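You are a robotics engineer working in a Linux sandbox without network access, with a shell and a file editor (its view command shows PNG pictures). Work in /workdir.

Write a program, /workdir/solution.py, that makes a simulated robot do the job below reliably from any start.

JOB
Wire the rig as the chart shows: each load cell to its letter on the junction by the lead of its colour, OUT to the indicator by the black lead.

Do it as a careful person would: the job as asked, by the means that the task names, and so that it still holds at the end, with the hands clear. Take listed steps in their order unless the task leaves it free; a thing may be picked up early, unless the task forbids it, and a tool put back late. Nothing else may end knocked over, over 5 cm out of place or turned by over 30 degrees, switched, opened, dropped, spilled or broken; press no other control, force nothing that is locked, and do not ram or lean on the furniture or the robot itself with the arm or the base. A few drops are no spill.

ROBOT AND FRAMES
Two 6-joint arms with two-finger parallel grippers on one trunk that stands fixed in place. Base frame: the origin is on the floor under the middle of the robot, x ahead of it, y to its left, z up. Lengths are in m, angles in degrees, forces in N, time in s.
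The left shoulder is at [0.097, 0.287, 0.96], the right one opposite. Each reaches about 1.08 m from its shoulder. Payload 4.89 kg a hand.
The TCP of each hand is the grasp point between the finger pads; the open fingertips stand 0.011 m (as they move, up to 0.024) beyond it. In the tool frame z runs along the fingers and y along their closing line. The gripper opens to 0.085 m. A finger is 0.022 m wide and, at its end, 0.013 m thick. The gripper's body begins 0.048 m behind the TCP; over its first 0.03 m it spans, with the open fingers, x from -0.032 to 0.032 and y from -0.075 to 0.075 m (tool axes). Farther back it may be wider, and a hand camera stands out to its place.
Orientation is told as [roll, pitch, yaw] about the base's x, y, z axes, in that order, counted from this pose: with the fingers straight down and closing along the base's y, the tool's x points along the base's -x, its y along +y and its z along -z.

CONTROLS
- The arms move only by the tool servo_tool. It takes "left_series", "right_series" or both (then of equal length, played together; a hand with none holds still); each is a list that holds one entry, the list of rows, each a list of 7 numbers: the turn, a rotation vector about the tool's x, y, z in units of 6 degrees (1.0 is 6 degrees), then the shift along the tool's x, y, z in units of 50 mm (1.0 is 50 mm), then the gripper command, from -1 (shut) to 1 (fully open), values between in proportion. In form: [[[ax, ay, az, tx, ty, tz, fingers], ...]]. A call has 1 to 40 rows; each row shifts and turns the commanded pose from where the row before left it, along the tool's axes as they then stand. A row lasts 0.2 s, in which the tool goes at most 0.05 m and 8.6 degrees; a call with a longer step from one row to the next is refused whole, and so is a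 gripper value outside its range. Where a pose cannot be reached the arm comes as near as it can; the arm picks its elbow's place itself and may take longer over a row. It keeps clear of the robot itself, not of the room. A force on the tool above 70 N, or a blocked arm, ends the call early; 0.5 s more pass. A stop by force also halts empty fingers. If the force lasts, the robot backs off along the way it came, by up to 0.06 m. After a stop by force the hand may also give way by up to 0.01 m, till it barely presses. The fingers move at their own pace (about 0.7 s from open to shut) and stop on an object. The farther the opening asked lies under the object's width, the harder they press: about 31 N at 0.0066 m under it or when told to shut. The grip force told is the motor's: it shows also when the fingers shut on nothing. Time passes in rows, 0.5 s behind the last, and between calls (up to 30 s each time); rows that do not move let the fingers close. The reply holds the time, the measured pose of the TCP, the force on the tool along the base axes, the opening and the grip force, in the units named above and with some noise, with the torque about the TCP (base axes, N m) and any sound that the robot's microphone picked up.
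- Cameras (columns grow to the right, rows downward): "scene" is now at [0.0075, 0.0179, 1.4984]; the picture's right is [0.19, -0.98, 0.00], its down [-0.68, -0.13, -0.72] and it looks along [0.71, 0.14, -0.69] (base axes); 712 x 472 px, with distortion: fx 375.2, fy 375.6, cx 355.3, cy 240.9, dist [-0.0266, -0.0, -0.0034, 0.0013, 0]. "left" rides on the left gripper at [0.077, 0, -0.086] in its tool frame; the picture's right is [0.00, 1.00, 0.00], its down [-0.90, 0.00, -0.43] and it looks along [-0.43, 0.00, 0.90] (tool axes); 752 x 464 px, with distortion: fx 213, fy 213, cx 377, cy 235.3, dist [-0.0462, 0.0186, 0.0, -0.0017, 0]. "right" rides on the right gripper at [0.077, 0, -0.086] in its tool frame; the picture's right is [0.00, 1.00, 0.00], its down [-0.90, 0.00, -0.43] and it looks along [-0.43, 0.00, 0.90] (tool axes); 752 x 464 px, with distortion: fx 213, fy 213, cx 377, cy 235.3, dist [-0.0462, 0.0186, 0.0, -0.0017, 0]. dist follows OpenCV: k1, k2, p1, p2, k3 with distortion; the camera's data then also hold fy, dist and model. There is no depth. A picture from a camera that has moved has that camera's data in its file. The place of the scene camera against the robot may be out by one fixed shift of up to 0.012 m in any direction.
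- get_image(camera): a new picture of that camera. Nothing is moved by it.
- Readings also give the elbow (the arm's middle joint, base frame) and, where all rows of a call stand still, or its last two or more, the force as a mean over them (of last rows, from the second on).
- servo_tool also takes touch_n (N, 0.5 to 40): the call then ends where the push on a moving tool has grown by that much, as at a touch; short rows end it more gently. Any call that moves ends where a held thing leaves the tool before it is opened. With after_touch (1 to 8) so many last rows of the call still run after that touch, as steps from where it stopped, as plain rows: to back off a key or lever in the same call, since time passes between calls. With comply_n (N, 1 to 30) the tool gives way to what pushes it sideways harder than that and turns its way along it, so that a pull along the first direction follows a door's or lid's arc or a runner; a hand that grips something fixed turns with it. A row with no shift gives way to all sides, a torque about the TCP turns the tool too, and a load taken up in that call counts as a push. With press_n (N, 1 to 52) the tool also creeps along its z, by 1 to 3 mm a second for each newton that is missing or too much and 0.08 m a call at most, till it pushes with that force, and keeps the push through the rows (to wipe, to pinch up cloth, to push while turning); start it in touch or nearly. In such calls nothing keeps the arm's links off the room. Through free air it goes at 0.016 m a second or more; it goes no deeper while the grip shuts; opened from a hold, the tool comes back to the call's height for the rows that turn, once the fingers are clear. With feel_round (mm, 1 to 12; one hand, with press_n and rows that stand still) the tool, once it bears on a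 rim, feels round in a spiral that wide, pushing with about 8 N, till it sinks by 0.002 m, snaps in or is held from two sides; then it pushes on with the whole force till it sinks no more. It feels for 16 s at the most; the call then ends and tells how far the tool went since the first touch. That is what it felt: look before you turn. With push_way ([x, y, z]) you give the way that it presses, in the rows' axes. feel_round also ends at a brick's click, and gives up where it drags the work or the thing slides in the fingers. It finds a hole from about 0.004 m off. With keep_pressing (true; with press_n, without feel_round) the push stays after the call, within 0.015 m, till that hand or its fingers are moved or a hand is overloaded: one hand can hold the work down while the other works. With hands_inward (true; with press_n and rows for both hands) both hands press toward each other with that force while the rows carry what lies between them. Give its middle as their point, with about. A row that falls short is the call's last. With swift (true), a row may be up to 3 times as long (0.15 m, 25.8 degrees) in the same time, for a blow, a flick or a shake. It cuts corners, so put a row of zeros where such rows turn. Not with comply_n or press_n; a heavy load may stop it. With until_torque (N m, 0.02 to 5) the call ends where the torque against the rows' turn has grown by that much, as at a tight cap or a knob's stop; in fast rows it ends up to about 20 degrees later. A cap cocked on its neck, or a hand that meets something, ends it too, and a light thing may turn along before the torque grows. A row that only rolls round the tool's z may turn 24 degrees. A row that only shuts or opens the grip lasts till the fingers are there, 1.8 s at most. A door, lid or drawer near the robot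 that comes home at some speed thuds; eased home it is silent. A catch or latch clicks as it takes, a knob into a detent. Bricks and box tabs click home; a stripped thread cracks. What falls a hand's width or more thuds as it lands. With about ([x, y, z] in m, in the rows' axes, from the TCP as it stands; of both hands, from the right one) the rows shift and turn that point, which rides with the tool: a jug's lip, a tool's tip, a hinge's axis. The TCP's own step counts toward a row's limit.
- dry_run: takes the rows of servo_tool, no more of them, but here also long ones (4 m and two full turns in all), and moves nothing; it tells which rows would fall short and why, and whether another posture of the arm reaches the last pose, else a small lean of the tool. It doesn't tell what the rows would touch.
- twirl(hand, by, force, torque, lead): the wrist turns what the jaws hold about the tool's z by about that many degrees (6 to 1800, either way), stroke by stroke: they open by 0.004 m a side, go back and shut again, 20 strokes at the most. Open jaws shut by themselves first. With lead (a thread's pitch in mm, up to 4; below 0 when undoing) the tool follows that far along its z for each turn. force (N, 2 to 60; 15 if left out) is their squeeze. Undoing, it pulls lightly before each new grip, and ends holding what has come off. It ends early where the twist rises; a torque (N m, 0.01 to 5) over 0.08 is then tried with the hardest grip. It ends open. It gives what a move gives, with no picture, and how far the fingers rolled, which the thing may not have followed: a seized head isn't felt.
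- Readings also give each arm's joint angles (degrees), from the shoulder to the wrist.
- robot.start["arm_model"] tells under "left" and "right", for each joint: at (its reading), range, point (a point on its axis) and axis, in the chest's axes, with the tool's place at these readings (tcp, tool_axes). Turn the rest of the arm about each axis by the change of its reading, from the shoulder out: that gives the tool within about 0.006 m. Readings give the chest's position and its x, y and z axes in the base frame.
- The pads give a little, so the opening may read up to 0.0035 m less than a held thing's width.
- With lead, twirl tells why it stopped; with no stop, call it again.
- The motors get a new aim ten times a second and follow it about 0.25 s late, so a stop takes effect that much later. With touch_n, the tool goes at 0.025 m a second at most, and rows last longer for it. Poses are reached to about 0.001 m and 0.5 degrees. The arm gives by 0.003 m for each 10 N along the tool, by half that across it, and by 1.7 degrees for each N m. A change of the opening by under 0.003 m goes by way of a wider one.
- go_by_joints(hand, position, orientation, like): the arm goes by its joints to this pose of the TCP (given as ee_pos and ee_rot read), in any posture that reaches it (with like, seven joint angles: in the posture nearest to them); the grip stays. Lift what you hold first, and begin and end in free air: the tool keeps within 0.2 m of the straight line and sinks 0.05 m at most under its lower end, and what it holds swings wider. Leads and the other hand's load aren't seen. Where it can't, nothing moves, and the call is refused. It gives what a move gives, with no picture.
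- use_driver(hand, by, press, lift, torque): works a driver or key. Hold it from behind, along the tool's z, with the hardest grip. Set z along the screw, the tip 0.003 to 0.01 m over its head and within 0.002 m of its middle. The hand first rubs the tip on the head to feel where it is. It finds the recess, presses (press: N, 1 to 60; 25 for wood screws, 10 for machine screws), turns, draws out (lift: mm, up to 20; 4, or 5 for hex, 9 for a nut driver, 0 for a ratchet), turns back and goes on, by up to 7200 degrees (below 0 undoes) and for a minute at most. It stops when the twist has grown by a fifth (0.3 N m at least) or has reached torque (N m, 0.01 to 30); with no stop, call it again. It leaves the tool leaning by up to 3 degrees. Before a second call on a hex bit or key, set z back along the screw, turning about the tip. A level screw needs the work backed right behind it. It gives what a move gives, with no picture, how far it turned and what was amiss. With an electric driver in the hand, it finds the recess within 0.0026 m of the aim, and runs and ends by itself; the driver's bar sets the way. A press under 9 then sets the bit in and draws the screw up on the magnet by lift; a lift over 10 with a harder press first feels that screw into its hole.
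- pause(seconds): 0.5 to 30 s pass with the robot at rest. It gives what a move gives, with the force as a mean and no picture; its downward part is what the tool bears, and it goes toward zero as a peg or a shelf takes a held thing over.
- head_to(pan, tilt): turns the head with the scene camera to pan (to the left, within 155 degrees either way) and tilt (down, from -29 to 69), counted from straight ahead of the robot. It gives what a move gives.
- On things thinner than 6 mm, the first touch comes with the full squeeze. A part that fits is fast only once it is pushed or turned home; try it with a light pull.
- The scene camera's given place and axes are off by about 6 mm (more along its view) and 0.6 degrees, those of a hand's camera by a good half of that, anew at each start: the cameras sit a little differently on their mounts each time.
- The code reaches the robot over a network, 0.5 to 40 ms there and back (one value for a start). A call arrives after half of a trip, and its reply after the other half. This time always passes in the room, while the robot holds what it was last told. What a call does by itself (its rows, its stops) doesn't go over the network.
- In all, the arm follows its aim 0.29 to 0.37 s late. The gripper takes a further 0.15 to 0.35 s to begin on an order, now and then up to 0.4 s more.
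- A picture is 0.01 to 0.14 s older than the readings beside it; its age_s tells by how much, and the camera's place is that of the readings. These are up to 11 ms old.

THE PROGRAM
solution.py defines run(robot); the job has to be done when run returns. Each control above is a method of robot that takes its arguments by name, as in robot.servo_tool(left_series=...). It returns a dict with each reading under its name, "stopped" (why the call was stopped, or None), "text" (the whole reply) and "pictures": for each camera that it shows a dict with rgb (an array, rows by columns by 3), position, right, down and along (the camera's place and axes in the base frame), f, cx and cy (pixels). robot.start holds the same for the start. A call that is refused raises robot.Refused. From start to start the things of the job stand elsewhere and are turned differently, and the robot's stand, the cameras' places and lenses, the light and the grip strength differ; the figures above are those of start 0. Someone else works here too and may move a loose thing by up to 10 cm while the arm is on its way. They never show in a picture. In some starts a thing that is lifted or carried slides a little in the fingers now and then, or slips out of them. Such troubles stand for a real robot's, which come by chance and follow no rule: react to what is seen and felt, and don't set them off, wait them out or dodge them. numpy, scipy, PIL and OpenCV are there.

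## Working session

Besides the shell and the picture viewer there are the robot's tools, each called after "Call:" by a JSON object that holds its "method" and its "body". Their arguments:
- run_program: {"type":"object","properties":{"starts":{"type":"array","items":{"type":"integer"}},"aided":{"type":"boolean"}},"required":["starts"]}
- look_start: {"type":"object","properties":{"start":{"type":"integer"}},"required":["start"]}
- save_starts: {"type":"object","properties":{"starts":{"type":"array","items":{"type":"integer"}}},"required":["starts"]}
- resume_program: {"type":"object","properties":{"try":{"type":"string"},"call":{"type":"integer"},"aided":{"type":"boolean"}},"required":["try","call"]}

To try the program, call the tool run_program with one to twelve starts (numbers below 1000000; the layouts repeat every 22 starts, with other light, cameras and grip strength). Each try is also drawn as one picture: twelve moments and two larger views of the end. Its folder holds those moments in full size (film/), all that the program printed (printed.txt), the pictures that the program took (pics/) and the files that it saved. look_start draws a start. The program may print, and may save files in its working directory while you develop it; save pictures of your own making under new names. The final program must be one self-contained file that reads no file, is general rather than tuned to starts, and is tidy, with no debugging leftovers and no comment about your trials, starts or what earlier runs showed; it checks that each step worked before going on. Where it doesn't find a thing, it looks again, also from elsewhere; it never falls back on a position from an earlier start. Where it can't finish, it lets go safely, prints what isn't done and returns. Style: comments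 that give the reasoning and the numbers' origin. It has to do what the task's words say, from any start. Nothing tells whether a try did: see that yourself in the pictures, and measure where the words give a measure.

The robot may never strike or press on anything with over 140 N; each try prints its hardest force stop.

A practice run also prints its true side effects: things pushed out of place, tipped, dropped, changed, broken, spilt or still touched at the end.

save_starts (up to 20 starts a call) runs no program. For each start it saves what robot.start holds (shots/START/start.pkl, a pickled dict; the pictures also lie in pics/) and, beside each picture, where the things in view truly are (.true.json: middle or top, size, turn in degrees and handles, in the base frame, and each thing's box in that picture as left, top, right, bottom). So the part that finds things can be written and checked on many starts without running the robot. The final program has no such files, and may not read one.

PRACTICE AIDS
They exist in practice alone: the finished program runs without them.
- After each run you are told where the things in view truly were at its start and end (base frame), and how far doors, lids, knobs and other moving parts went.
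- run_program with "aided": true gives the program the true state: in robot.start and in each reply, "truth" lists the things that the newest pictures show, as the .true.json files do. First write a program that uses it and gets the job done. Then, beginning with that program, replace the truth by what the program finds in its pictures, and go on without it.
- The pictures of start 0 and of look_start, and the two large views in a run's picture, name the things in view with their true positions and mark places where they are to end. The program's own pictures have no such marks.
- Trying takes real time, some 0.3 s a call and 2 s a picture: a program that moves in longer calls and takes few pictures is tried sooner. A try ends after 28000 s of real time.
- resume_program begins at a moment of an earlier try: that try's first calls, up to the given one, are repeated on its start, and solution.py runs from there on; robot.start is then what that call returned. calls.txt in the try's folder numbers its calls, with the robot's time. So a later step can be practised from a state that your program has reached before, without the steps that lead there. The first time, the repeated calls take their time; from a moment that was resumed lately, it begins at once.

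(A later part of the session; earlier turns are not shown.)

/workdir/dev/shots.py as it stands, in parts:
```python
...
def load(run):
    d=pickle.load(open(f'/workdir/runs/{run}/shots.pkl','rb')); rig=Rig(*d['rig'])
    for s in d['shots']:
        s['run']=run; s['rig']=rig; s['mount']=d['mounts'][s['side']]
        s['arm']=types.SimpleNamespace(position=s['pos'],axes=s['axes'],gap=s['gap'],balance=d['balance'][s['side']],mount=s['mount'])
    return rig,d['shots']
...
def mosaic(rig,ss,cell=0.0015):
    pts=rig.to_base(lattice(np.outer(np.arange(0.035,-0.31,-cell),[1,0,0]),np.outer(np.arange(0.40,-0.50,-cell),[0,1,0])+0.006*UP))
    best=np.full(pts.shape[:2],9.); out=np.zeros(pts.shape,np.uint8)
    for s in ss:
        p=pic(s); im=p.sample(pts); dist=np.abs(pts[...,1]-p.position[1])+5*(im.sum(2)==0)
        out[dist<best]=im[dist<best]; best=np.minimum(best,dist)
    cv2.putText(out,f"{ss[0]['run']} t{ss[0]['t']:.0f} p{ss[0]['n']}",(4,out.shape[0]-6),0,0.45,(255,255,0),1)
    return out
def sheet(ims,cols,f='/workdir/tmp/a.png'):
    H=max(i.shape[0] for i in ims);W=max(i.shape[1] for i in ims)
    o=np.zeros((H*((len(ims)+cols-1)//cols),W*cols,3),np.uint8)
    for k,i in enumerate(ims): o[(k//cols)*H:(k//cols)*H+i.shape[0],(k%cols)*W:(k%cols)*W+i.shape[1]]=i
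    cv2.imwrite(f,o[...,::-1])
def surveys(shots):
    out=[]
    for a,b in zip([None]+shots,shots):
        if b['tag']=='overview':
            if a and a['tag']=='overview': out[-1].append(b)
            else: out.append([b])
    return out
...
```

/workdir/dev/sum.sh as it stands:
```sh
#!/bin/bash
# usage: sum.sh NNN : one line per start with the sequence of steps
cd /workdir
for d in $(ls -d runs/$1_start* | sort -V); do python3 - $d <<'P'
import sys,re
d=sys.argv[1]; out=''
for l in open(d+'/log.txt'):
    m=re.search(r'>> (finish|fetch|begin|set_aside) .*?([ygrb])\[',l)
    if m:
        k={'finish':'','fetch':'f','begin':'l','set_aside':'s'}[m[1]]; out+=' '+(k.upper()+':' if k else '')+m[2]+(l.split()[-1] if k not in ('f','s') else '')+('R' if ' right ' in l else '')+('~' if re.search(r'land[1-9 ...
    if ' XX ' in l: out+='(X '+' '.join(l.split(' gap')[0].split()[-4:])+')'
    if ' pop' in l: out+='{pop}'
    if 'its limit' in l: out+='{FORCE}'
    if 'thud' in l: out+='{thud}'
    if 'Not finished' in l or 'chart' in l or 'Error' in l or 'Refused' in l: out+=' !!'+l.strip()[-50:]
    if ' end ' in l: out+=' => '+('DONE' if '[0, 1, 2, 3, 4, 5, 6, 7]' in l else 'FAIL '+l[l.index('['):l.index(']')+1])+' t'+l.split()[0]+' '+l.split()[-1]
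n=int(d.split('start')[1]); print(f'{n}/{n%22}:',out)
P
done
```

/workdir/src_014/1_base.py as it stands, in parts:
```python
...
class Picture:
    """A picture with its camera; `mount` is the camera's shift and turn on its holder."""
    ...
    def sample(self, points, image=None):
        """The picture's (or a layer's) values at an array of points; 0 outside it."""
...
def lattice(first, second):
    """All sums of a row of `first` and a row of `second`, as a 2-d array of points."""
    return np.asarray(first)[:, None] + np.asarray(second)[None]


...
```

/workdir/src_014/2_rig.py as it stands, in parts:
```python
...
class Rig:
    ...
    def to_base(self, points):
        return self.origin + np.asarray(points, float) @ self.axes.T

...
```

Call:
{"method": "run_program", "body": {"starts": [89,91,92,96,103,104,105,106,107,108,116,120], "aided": false}}

```text
start 89: the program ran to its end; ended at 533 s after 298 calls; force stops 0; side effects: none; picture: runs/015_start89/film.png
truly, at the start (base frame, m): red lead middle [0.765, 0.208, 0.745]; red plug middle [0.69, 0.315, 0.748], turned 25.0 degrees; red plug middle [0.736, 0.329, 0.748], turned 23.0 degrees; black lead middle [0.806, 0.268, 0.743]; black plug middle [0.791, 0.391, 0.748], turned -4.0 degrees; black plug middle [0.843, 0.386, 0.748], turned 173.0 degrees; yellow lead middle [0.712, -0.165, 0.743]; yellow plug middle [0.687, -0.029, 0.748], turned 0.0 degrees; yellow plug middle [0.739, -0.029, 0.748], turned 0.0 degrees; green lead middle [0.766, -0.014, 0.743]; green plug middle [0.726, 0.119, 0.748], turned 167.0 degrees; green plug middle [0.775, 0.106, 0.748], turned -13.0 degrees
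truly, at the end (base frame, m): red lead middle [0.779, 0.186, 0.761]; red plug middle [0.88, 0.093, 0.78], turned -90.0 degrees; red plug middle [0.88, 0.28, 0.78], turned 92.0 degrees; black lead middle [0.762, 0.0, 0.76]; black plug middle [0.88, 0.049, 0.78], turned -157.0 degrees; black plug middle [0.88, -0.055, 0.78], turned 96.0 degrees; yellow lead middle [0.767, 0.322, 0.762]; yellow plug middle [0.88, 0.181, 0.78], turned 82.0 degrees; yellow plug middle [0.88, 0.45, 0.78], turned 90.0 degrees; green lead middle [0.782, 0.253, 0.762]; green plug middle [0.88, 0.137, 0.78], turned 83.0 degrees; green plug middle [0.88, 0.365, 0.78], turned 97.0 degrees; yellow duster middle [0.765, -0.497, 0.765]

start 91: the program ran to its end; ended at 739 s after 416 calls; force stops 0; side effects: none; picture: runs/015_start91/film.png
truly, at the start (base frame, m): red lead middle [0.683, 0.251, 0.743]; red plug middle [0.656, 0.373, 0.748], turned -6.0 degrees; red plug middle [0.707, 0.367, 0.748], turned -6.0 degrees; black lead middle [0.741, 0.362, 0.743]; black plug middle [0.728, 0.488, 0.748], turned -34.0 degrees; black plug middle [0.771, 0.459, 0.748], turned -34.0 degrees; yellow lead middle [0.737, 0.078, 0.743]; yellow plug middle [0.713, 0.21, 0.748], turned 7.0 degrees; yellow plug middle [0.764, 0.217, 0.748], turned 7.0 degrees; green lead middle [0.852, -0.044, 0.743]; green plug middle [0.788, 0.065, 0.748], turned -150.0 degrees; green plug middle [0.833, 0.092, 0.748], turned 30.0 degrees
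truly, at the end (base frame, m): red lead middle [0.782, 0.228, 0.762]; red plug middle [0.88, 0.143, 0.78], turned 78.0 degrees; red plug middle [0.88, 0.33, 0.78], turned 113.0 degrees; black lead middle [0.769, 0.062, 0.772]; black plug middle [0.88, -0.004, 0.78], turned -89.0 degrees; black plug middle [0.88, 0.099, 0.78], turned -100.0 degrees; yellow lead middle [0.776, 0.368, 0.77]; yellow plug middle [0.88, 0.231, 0.78], turned -99.0 degrees; yellow plug middle [0.88, 0.5, 0.78], turned 90.0 degrees; green lead middle [0.765, 0.319, 0.759]; green plug middle [0.88, 0.415, 0.78], turned 87.0 degrees; green plug middle [0.88, 0.187, 0.78], turned 107.0 degrees; knurled weight top middle [0.3, 0.835, 0.768], turned 90.0 degrees; yellow duster middle [0.765, -0.447, 0.765]

start 92: the program ran to its end; ended at 605 s after 337 calls; force stops 0; side effects: none; picture: runs/015_start92/film.png
truly, at the start (base frame, m): red lead middle [0.718, 0.228, 0.745]; red plug middle [0.659, 0.343, 0.748], turned 15.0 degrees; red plug middle [0.709, 0.356, 0.747], turned 14.0 degrees; black lead middle [0.749, 0.315, 0.743]; black plug middle [0.757, 0.438, 0.748], turned -16.0 degrees; black plug middle [0.807, 0.424, 0.748], turned -15.0 degrees; yellow lead middle [0.729, -0.007, 0.743]; yellow plug middle [0.659, 0.113, 0.748], turned 20.0 degrees; yellow plug middle [0.708, 0.13, 0.748], turned 20.0 degrees; green lead middle [0.829, -0.044, 0.743]; green plug middle [0.796, 0.085, 0.748], turned -179.0 degrees; green plug middle [0.848, 0.088, 0.748], turned 177.0 degrees
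truly, at the end (base frame, m): red lead middle [0.779, 0.185, 0.761]; red plug middle [0.88, 0.093, 0.78], turned -89.0 degrees; red plug middle [0.88, 0.28, 0.78], turned -143.0 degrees; black lead middle [0.762, 0.0, 0.759]; black plug middle [0.88, 0.049, 0.78], turned -80.0 degrees; black plug middle [0.88, -0.055, 0.78], turned 88.0 degrees; yellow lead middle [0.763, 0.315, 0.758]; yellow plug middle [0.88, 0.45, 0.78], turned 76.0 degrees; yellow plug middle [0.88, 0.181, 0.78], turned -90.0 degrees; green lead middle [0.782, 0.251, 0.761]; green plug middle [0.88, 0.137, 0.78], turned 65.0 degrees; green plug middle [0.88, 0.365, 0.78], turned 90.0 degrees; knurled weight top middle [0.3, 0.785, 0.768], turned 90.0 degrees; yellow duster middle [0.765, -0.497, 0.765]

start 96: the program ran to its end; ended at 530 s after 298 calls; force stops 0; side effects: none; picture: runs/015_start96/film.png
truly, at the start (base frame, m): red lead middle [0.831, 0.392, 0.748]; red plug middle [0.74, 0.481, 0.748], turned -145.0 degrees; red plug middle [0.782, 0.511, 0.748], turned 35.0 degrees; black lead middle [0.753, 0.247, 0.743]; black plug middle [0.797, 0.363, 0.748], turned -33.0 degrees; black plug middle [0.84, 0.334, 0.748], turned -33.0 degrees; yellow lead middle [0.69, -0.114, 0.743]; yellow plug middle [0.653, 0.02, 0.748], turned 5.0 degrees; yellow plug middle [0.705, 0.024, 0.748], turned 5.0 degrees; green lead middle [0.855, -0.098, 0.743]; green plug middle [0.796, 0.014, 0.748], turned -152.0 degrees; green plug middle [0.842, 0.038, 0.748], turned 28.0 degrees; yellow duster middle [0.765, -0.497, 0.765]
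truly, at the end (base frame, m): red lead middle [0.781, 0.181, 0.763]; red plug middle [0.879, 0.093, 0.779], turned -84.0 degrees; red plug middle [0.88, 0.28, 0.78], turned -90.0 degrees; black lead middle [0.762, 0.0, 0.76]; black plug middle [0.88, 0.049, 0.78], turned -88.0 degrees; black plug middle [0.88, -0.055, 0.78], turned 89.0 degrees; yellow lead middle [0.769, 0.309, 0.762]; yellow plug middle [0.88, 0.181, 0.78], turned -91.0 degrees; yellow plug middle [0.88, 0.45, 0.78], turned -83.0 degrees; green lead middle [0.764, 0.266, 0.761]; green plug middle [0.88, 0.365, 0.78], turned 89.0 degrees; green plug middle [0.88, 0.137, 0.78], turned 90.0 degrees; knurled weight top middle [0.3, 0.785, 0.768], turned 90.0 degrees; yellow duster middle [0.765, -0.497, 0.765]

start 103: the program ran to its end; ended at 602 s after 322 calls; force stops 0; side effects: none; picture: runs/015_start103/film.png
truly, at the start (base frame, m): red lead middle [0.702, 0.236, 0.743]; red plug middle [0.66, 0.353, 0.748], turned 16.0 degrees; red plug middle [0.709, 0.367, 0.748], turned 16.0 degrees; black lead middle [0.823, 0.247, 0.743]; black plug middle [0.775, 0.361, 0.748], turned 11.0 degrees; black plug middle [0.826, 0.371, 0.748], turned 11.0 degrees; yellow lead middle [0.778, -0.12, 0.743]; yellow plug middle [0.692, -0.011, 0.748], turned 27.0 degrees; yellow plug middle [0.739, 0.013, 0.748], turned 28.0 degrees; green lead middle [0.767, 0.025, 0.744]; green plug middle [0.74, 0.153, 0.748], turned -179.0 degrees; green plug middle [0.792, 0.155, 0.748], turned 6.0 degrees
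truly, at the end (base frame, m): red lead middle [0.78, 0.183, 0.761]; red plug middle [0.88, 0.093, 0.78], turned -93.0 degrees; red plug middle [0.88, 0.28, 0.78], turned -89.0 degrees; black lead middle [0.762, -0.002, 0.759]; black plug middle [0.88, 0.049, 0.78], turned 95.0 degrees; black plug middle [0.88, -0.055, 0.78], turned 113.0 degrees; yellow lead middle [0.763, 0.32, 0.758]; yellow plug middle [0.88, 0.45, 0.78], turned -94.0 degrees; yellow plug middle [0.88, 0.181, 0.78], turned 114.0 degrees; green lead middle [0.761, 0.253, 0.759]; green plug middle [0.88, 0.365, 0.78], turned 93.0 degrees; green plug middle [0.88, 0.137, 0.78], turned 89.0 degrees; knurled weight top middle [0.3, 0.785, 0.768], turned 90.0 degrees; yellow duster middle [0.765, -0.497, 0.765]

start 104: the program ran to its end; ended at 565 s after 315 calls; force stops 0; side effects: rig red lead a on the floor; rig red lead b on the floor; picture: runs/015_start104/film.png
truly, at the start (base frame, m): red lead middle [0.772, 0.368, 0.745]; red plug middle [0.775, 0.492, 0.748], turned -8.0 degrees; red plug middle [0.827, 0.485, 0.748], turned -8.0 degrees; black lead middle [0.72, 0.294, 0.743]; black plug middle [0.753, 0.413, 0.748], turned -27.0 degrees; black plug middle [0.8, 0.389, 0.748], turned -27.0 degrees; yellow lead middle [0.713, -0.04, 0.744]; yellow plug middle [0.676, 0.092, 0.748], turned 7.0 degrees; yellow plug middle [0.725, 0.099, 0.748], turned 1.0 degrees; green lead middle [0.76, -0.05, 0.745]; green plug middle [0.799, 0.079, 0.747], turned 154.0 degrees; green plug middle [0.844, 0.052, 0.747], turned 157.0 degrees
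truly, at the end (base frame, m): red lead middle [0.611, 0.686, 0.003]; red plug middle [0.459, 0.759, 0.008], turned 42.0 degrees; red plug middle [0.74, 0.82, 0.008], turned -37.0 degrees; black lead middle [0.762, 0.0, 0.76]; black plug middle [0.88, 0.049, 0.78], turned 86.0 degrees; black plug middle [0.88, -0.055, 0.78], turned 97.0 degrees; yellow lead middle [0.768, 0.322, 0.764]; yellow plug middle [0.88, 0.181, 0.78], turned -90.0 degrees; yellow plug middle [0.88, 0.45, 0.78], turned 91.0 degrees; green lead middle [0.782, 0.251, 0.764]; green plug middle [0.88, 0.137, 0.78], turned -92.0 degrees; green plug middle [0.88, 0.365, 0.78], turned 83.0 degrees; yellow duster middle [0.765, -0.497, 0.765]

start 105: the program ran to its end; ended at 687 s after 383 calls; force stops 0; side effects: none; picture: runs/015_start105/film.png
truly, at the start (base frame, m): red lead middle [0.79, 0.417, 0.743]; red plug middle [0.79, 0.546, 0.748], turned -12.0 degrees; red plug middle [0.841, 0.535, 0.748], turned -12.0 degrees; black lead middle [0.788, 0.255, 0.743]; black plug middle [0.774, 0.35, 0.748], turned -18.0 degrees; black plug middle [0.824, 0.334, 0.748], turned -18.0 degrees; yellow lead middle [0.753, 0.007, 0.743]; yellow plug middle [0.672, 0.12, 0.748], turned 25.0 degrees; yellow plug middle [0.719, 0.142, 0.748], turned 25.0 degrees; green lead middle [0.854, 0.084, 0.743]; green plug middle [0.794, 0.192, 0.748], turned -148.0 degrees; green plug middle [0.838, 0.22, 0.748], turned 34.0 degrees
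truly, at the end (base frame, m): red lead middle [0.779, 0.235, 0.768]; red plug middle [0.88, 0.33, 0.78], turned 86.0 degrees; red plug middle [0.879, 0.143, 0.779], turned -90.0 degrees; black lead middle [0.79, 0.028, 0.758]; black plug middle [0.88, 0.099, 0.78], turned 88.0 degrees; black plug middle [0.88, -0.005, 0.78], turned 102.0 degrees; yellow lead middle [0.762, 0.366, 0.759]; yellow plug middle [0.88, 0.5, 0.78], turned -89.0 degrees; yellow plug middle [0.879, 0.231, 0.781], turned -97.0 degrees; green lead middle [0.762, 0.31, 0.759]; green plug middle [0.88, 0.415, 0.78], turned 92.0 degrees; green plug middle [0.88, 0.187, 0.78], turned 98.0 degrees; knurled weight top middle [0.3, 0.835, 0.768], turned 90.0 degrees; yellow duster middle [0.765, -0.447, 0.765]

start 106: the program ran to its end; ended at 605 s after 326 calls; force stops 0; side effects: none; picture: runs/015_start106/film.png
truly, at the start (base frame, m): red lead middle [0.785, 0.374, 0.744]; red plug middle [0.716, 0.48, 0.748], turned -160.0 degrees; red plug middle [0.762, 0.503, 0.748], turned -159.0 degrees; black lead middle [0.816, 0.315, 0.743]; black plug middle [0.804, 0.437, 0.748], turned -3.0 degrees; black plug middle [0.856, 0.433, 0.748], turned -4.0 degrees; yellow lead middle [0.697, -0.158, 0.743]; yellow plug middle [0.676, -0.021, 0.748], turned -2.0 degrees; yellow plug middle [0.728, -0.023, 0.748], turned -2.0 degrees; green lead middle [0.819, -0.036, 0.743]; green plug middle [0.752, 0.08, 0.748], turned -161.0 degrees; green plug middle [0.801, 0.097, 0.748], turned 20.0 degrees
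truly, at the end (base frame, m): red lead middle [0.779, 0.185, 0.761]; red plug middle [0.88, 0.093, 0.78], turned -101.0 degrees; red plug middle [0.88, 0.28, 0.78], turned 79.0 degrees; black lead middle [0.762, 0.0, 0.76]; black plug middle [0.88, 0.049, 0.78], turned 99.0 degrees; black plug middle [0.88, -0.055, 0.78], turned 109.0 degrees; yellow lead middle [0.763, 0.315, 0.758]; yellow plug middle [0.88, 0.45, 0.78], turned 94.0 degrees; yellow plug middle [0.88, 0.181, 0.78], turned -86.0 degrees; green lead middle [0.782, 0.251, 0.761]; green plug middle [0.88, 0.137, 0.78], turned 49.0 degrees; green plug middle [0.88, 0.365, 0.78], turned 89.0 degrees; yellow duster middle [0.765, -0.497, 0.765]

start 107: the program ran to its end; ended at 552 s after 306 calls; force stops 0; side effects: none; picture: runs/015_start107/film.png
truly, at the start (base frame, m): red lead middle [0.645, 0.343, 0.743]; red plug middle [0.654, 0.472, 0.748], turned -16.0 degrees; red plug middle [0.704, 0.458, 0.748], turned -16.0 degrees; black lead middle [0.724, 0.25, 0.743]; black plug middle [0.772, 0.364, 0.748], turned -35.0 degrees; black plug middle [0.815, 0.334, 0.748], turned -35.0 degrees; yellow lead middle [0.752, -0.041, 0.744]; yellow plug middle [0.681, 0.077, 0.748], turned -158.0 degrees; yellow plug middle [0.729, 0.097, 0.748], turned -158.0 degrees; green lead middle [0.802, -0.127, 0.744]; green plug middle [0.831, 0.002, 0.748], turned -169.0 degrees; green plug middle [0.88, -0.017, 0.748], turned 156.0 degrees
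truly, at the end (base frame, m): red lead middle [0.777, 0.184, 0.764]; red plug middle [0.879, 0.093, 0.779], turned -83.0 degrees; red plug middle [0.88, 0.28, 0.78], turned 113.0 degrees; black lead middle [0.762, 0.001, 0.758]; black plug middle [0.879, 0.049, 0.779], turned 80.0 degrees; black plug middle [0.88, -0.055, 0.78], turned 85.0 degrees; yellow lead middle [0.762, 0.315, 0.758]; yellow plug middle [0.88, 0.45, 0.78], turned -154.0 degrees; yellow plug middle [0.88, 0.181, 0.78], turned 89.0 degrees; green lead middle [0.764, 0.249, 0.765]; green plug middle [0.88, 0.365, 0.78], turned 93.0 degrees; green plug middle [0.88, 0.137, 0.78], turned 89.0 degrees; knurled weight top middle [0.3, 0.785, 0.768], turned 90.0 degrees; yellow duster middle [0.765, -0.497, 0.765]

start 108: the program ran to its end; ended at 594 s after 323 calls; force stops 0; side effects: none; picture: runs/015_start108/film.png
truly, at the start (base frame, m): red lead middle [0.772, 0.398, 0.743]; red plug middle [0.763, 0.505, 0.748], turned 21.0 degrees; red plug middle [0.812, 0.523, 0.748], turned 21.0 degrees; black lead middle [0.818, 0.31, 0.743]; black plug middle [0.799, 0.432, 0.748], turned -3.0 degrees; black plug middle [0.851, 0.429, 0.748], turned -3.0 degrees; yellow lead middle [0.819, -0.118, 0.743]; yellow plug middle [0.796, 0.019, 0.748], turned -172.0 degrees; yellow plug middle [0.847, 0.018, 0.748], turned -1.0 degrees; green lead middle [0.795, 0.033, 0.743]; green plug middle [0.818, 0.164, 0.748], turned 157.0 degrees; green plug middle [0.866, 0.146, 0.748], turned 158.0 degrees
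truly, at the end (base frame, m): red lead middle [0.781, 0.194, 0.767]; red plug middle [0.88, 0.093, 0.78], turned -90.0 degrees; red plug middle [0.88, 0.28, 0.78], turned 97.0 degrees; black lead middle [0.762, -0.004, 0.759]; black plug middle [0.88, 0.049, 0.78], turned -89.0 degrees; black plug middle [0.88, -0.055, 0.78], turned 101.0 degrees; yellow lead middle [0.783, 0.312, 0.764]; yellow plug middle [0.88, 0.181, 0.78], turned -88.0 degrees; yellow plug middle [0.88, 0.45, 0.78], turned 89.0 degrees; green lead middle [0.762, 0.26, 0.761]; green plug middle [0.88, 0.365, 0.78], turned -90.0 degrees; green plug middle [0.88, 0.137, 0.78], turned 89.0 degrees; yellow duster middle [0.765, -0.497, 0.765]

start 116: the program ran to its end; ended at 554 s after 306 calls; force stops 0; side effects: none; picture: runs/015_start116/film.png
truly, at the start (base frame, m): red lead middle [0.694, 0.248, 0.743]; red plug middle [0.674, 0.376, 0.748], turned -3.0 degrees; red plug middle [0.726, 0.373, 0.748], turned -3.0 degrees; black lead middle [0.761, 0.135, 0.743]; black plug middle [0.812, 0.248, 0.748], turned -37.0 degrees; black plug middle [0.854, 0.217, 0.748], turned -36.0 degrees; yellow lead middle [0.756, -0.149, 0.744]; yellow plug middle [0.659, -0.049, 0.748], turned 33.0 degrees; yellow plug middle [0.702, -0.021, 0.747], turned 33.0 degrees; green lead middle [0.842, -0.146, 0.764]; green plug middle [0.792, -0.054, 0.747], turned -163.0 degrees; green plug middle [0.838, -0.04, 0.748], turned 16.0 degrees; yellow duster middle [0.765, -0.547, 0.765]
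truly, at the end (base frame, m): red lead middle [0.776, 0.131, 0.763]; red plug middle [0.88, 0.043, 0.779], turned 85.0 degrees; red plug middle [0.88, 0.23, 0.78], turned 90.0 degrees; black lead middle [0.762, -0.051, 0.758]; black plug middle [0.88, -0.001, 0.78], turned 88.0 degrees; black plug middle [0.88, -0.105, 0.779], turned 86.0 degrees; yellow lead middle [0.764, 0.262, 0.758]; yellow plug middle [0.88, 0.131, 0.78], turned 91.0 degrees; yellow plug middle [0.879, 0.4, 0.779], turned -86.0 degrees; green lead middle [0.781, 0.182, 0.765]; green plug middle [0.878, 0.087, 0.781], turned 88.0 degrees; green plug middle [0.88, 0.315, 0.779], turned -85.0 degrees; yellow duster middle [0.765, -0.547, 0.765]; power bank middle [0.5, 0.925, 0.748], turned 12.0 degrees

start 120: the program ran to its end; ended at 546 s after 301 calls; force stops 0; side effects: none; picture: runs/015_start120/film.png
truly, at the start (base frame, m): red lead middle [0.716, 0.262, 0.743]; red plug middle [0.665, 0.38, 0.748], turned 12.0 degrees; red plug middle [0.715, 0.391, 0.748], turned 12.0 degrees; black lead middle [0.841, 0.269, 0.743]; black plug middle [0.827, 0.392, 0.748], turned -5.0 degrees; black plug middle [0.878, 0.387, 0.748], turned -5.0 degrees; yellow lead middle [0.746, -0.07, 0.745]; yellow plug middle [0.677, 0.051, 0.748], turned 19.0 degrees; yellow plug middle [0.724, 0.066, 0.748], turned 17.0 degrees; green lead middle [0.778, -0.087, 0.744]; green plug middle [0.828, 0.037, 0.748], turned -32.0 degrees; green plug middle [0.872, 0.008, 0.748], turned -34.0 degrees
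truly, at the end (base frame, m): red lead middle [0.778, 0.186, 0.764]; red plug middle [0.88, 0.093, 0.78], turned -90.0 degrees; red plug middle [0.88, 0.28, 0.78], turned 97.0 degrees; black lead middle [0.762, 0.002, 0.76]; black plug middle [0.88, 0.049, 0.78], turned 89.0 degrees; black plug middle [0.88, -0.055, 0.78], turned 88.0 degrees; yellow lead middle [0.765, 0.31, 0.762]; yellow plug middle [0.88, 0.181, 0.78], turned -90.0 degrees; yellow plug middle [0.88, 0.45, 0.78], turned -90.0 degrees; green lead middle [0.782, 0.25, 0.767]; green plug middle [0.88, 0.365, 0.78], turned -88.0 degrees; green plug middle [0.88, 0.137, 0.78], turned -86.0 degrees; yellow duster middle [0.765, -0.497, 0.765]
```

```bash
cd /workdir; dev/sum.sh 015
```

```text
89/1:  S:r S:b L:y0 y0 L:g1 g1 L:r2 r2 L:b6 b7 => DONE t532.8 844s
91/3:  S:r S:b{thud} S:r L:y0 y0 L:g1 g4 L:r2 r2 L:b6 b7(X did not go in) b7(X did not go in) L:b6{pop} b7 => DONE t739.0 1197s
92/4:  S:r S:b L:y0 y3 L:g1 g1 L:r2 r2 L:b6 L:b6{pop} b7(X in the fingers' way) b7 => DONE t605.4 924s
96/8:  S:r S:b L:y0 y3 L:g1 g4 L:r2 r2 L:b6 b7 => DONE t530.2 827s
103/15:  S:r S:g S:b L:y0 y3 L:g1 g4 L:r2 r2 L:b6 b7 => DONE t601.9 921s
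104/16:  S:r S:b{thud} L:y0 y0 L:g1 g1 L:b6 b7 !!73 PRINT Not finished: no loose plug can be taken. => FAIL [0, 1, 3, 4, 6, 7] t564.7 852s
105/17:  S:g S:r S:b S:r L:y0 y3 L:g1 g4 L:r2 r2(X did not go in) r2 L:b6 b7 => DONE t687.5 1127s
106/18:  S:r S:b L:y0 y0 L:g1 g1 L:r2 r2 L:b6 L:b6{pop} b7 => DONE t604.9 902s
107/19:  S:r S:b L:y0 y0 L:g1~ g4 L:r2 r2 L:b6 b7 => DONE t551.6 895s
108/20:  S:r S:g S:b L:y0 y0 L:g1 g4 L:r2 r2 L:b6 b7 => DONE t594.5 965s
116/6:  S:r S:b L:y0 y3 L:g1~ g4 L:r2 r2 L:b6 b7 => DONE t553.8 917s
120/10:  S:r S:b L:y0 y3 L:g1~ g1 L:r2 r2 L:b6 b7 => DONE t546.4 868s
```

```bash
cd /workdir; sed -i 's/np.arange(0.40,-0.50,-cell)/np.arange(0.52,-0.50,-cell)/' dev/shots.py; python3 - <<'E'
import sys; sys.path.insert(0,'dev')
from shots import *
ims=[]
for run,sel in (('104',(0,1,2)),('91',(0,1,2)),('105',(1,2,3)),('103',(1,2,3)),('89',(1,2,3))):
    rig,shots=load('015_start'+run); S=surveys(shots)
    ims+=[mosaic(rig,S[i],0.0018) for i in sel]
sheet(ims,3)
E
grep -B3 thud runs/015_start{104,91}/log.txt | cut -c1-170
```

```text
runs/015_start104/log.txt- 123.1 c71 p19 close_look -> b[-141,133,8 h61 r-0 s0.74] 
runs/015_start104/log.txt- 130.5 c76 p19 pick -> grip(-3.9,19.4 l10) gap 16.0 at [-147.  120.   64.]
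runs/015_start104/log.txt- 130.5 c76 p19 >> hoist_path left grip(-3.9,19.4 l10) 3 [-0.052  0.01   0.008] [-0.065  0.42   0.008] 90
runs/015_start104/log.txt: 139.3 c77 p19    ! servo_tool thud, thud, thud  [-0.3, -0.7, 0.2]
--
runs/015_start91/log.txt- 121.1 c70 p19 close_look -> b[-123,128,8 h56 r-0 s0.73] 
runs/015_start91/log.txt- 128.7 c75 p19 pick -> grip(-3.9,19.4 l10) gap 15.9 at [-130.  117.   66.]
runs/015_start91/log.txt- 128.7 c75 p19 >> hoist_path left grip(-3.9,19.4 l10) 3 [-0.052 -0.05   0.008] [-0.065  0.36   0.008] 90
runs/015_start91/log.txt: 137.5 c76 p19    ! servo_tool thud  [0.1, 0.0, -0.6]
```

View /workdir/tmp/a.png

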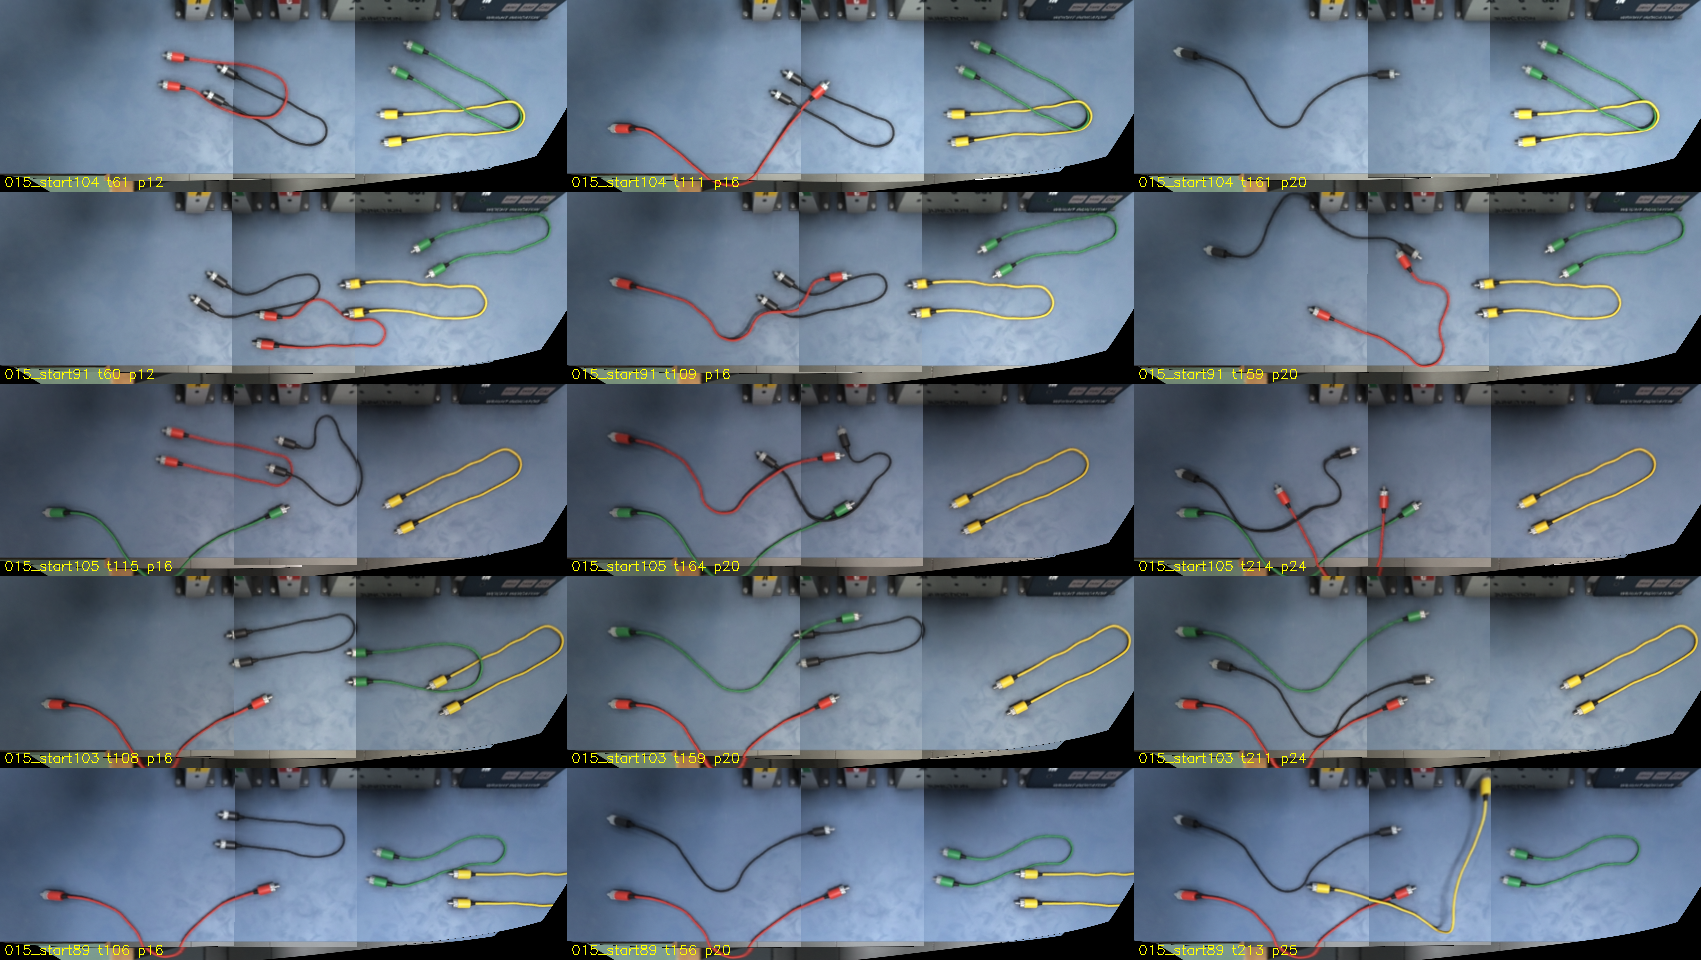

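```bash
cd /workdir && cat > tmp/t16.py <<'E'
import sys; sys.path.insert(0,'dev')
from shots import *
import json,os
ims=[];done=set()
for d in sorted(glob.glob('runs/01[2-5]_start*')):
    n=int(d.split('start')[1])%22
    if n in done: continue
    done.add(n)
    rig,shots=load(os.path.basename(d))
    f=sorted(glob.glob(d+'/pics/*scene.png'))[-1]
    j=json.load(open(f[:-4]+'.json')); data={k:np.array(v) for k,v in j.items() if k not in('model',)}; data['rgb']=cv2.imread(f)[...,::-1]
    p=Picture(data); c=0.004
    pts=rig.to_base(lattice(np.outer(np.arange(0.3,-0.4,-c),[1,0,0]),np.outer(np.arange(0.9,-0.6,-c),[0,1,0])))
    im=p.sample(pts)
    for x,y in((-0.12,0.62),(-0.12,0.25),(-0.04,0.33)): cv2.circle(im,(int((0.9-y)/c),int((0.3-x)/c)),3,(255,0,0),-1)
    cv2.putText(im,str(n),(4,14),0,0.5,(255,255,0),1); ims.append(im)
sheet(ims,5)
E
python3 tmp/t16.py
```

```text
(no output)
```

View /workdir/tmp/a.png

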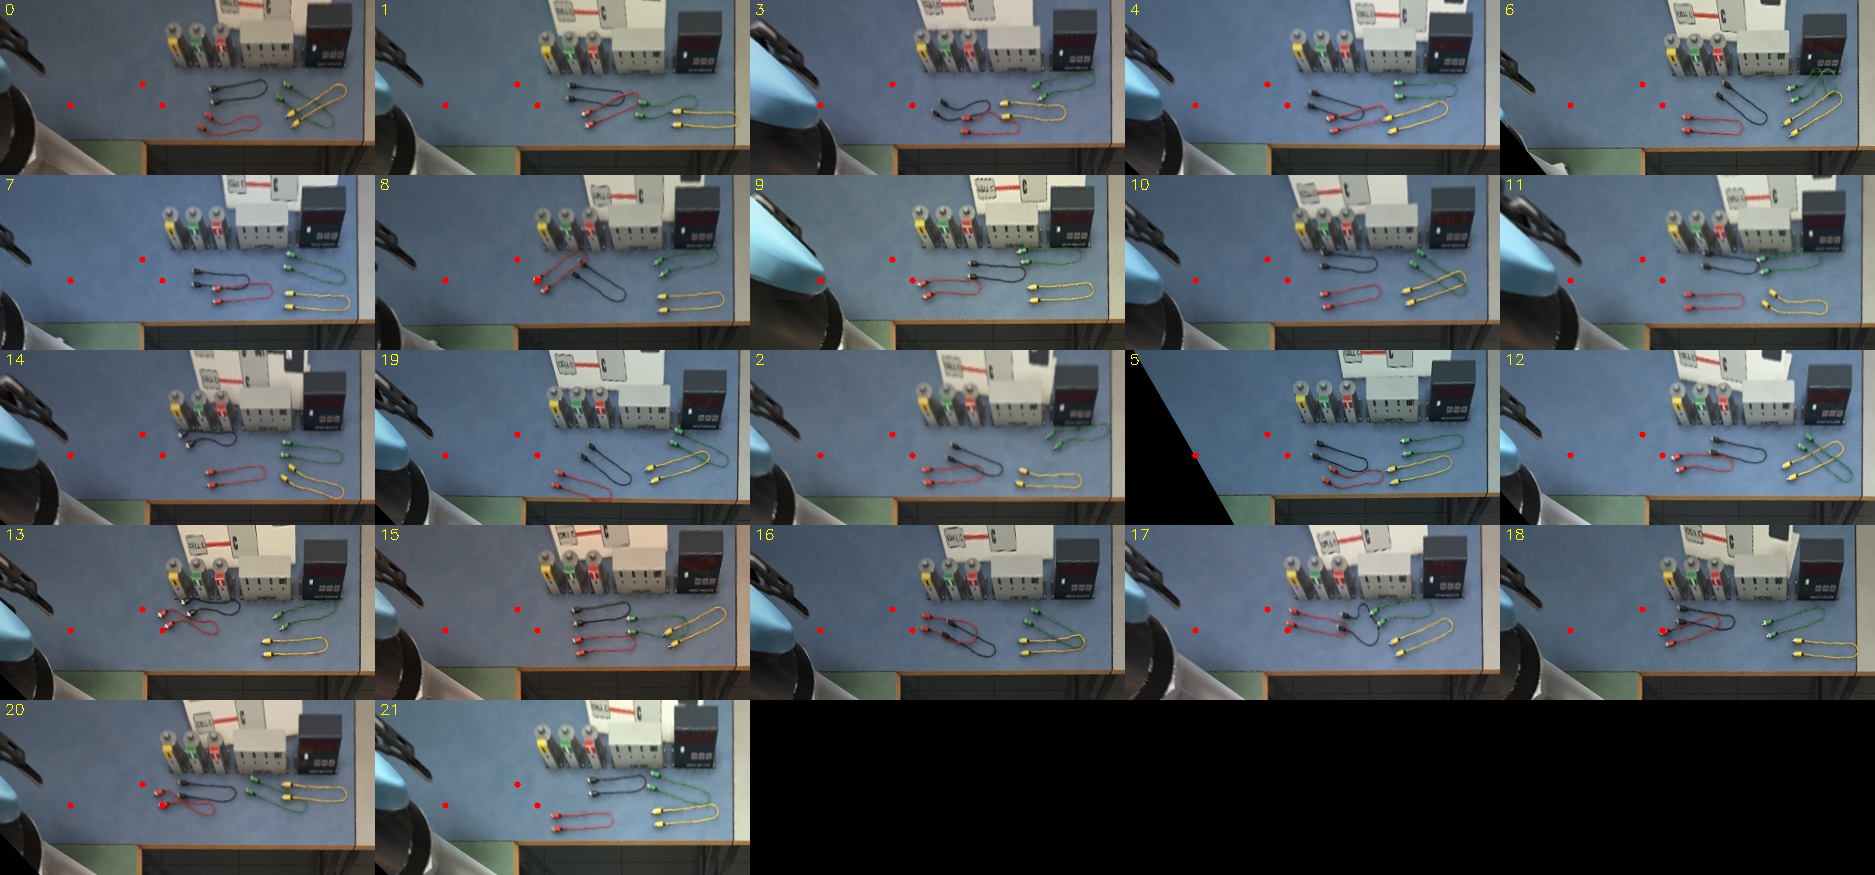

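```bash
cd /workdir && ls && wc -l src/*.py && cat dev/build.sh
```

```text
dev
pics
runs
shots
solution.py
src
src_012
src_013
src_014
start0
tmp
  195 src/1_base.py
  174 src/2_rig.py
  188 src/3_see.py
  133 src/4_grasp.py
  449 src/5_job.py
 1139 total
#!/bin/bash
cd /workdir; cat src/*.py "$@" > solution.py; python3 -c "import ast;ast.parse(open('solution.py').read())" && wc -l solution.py
```

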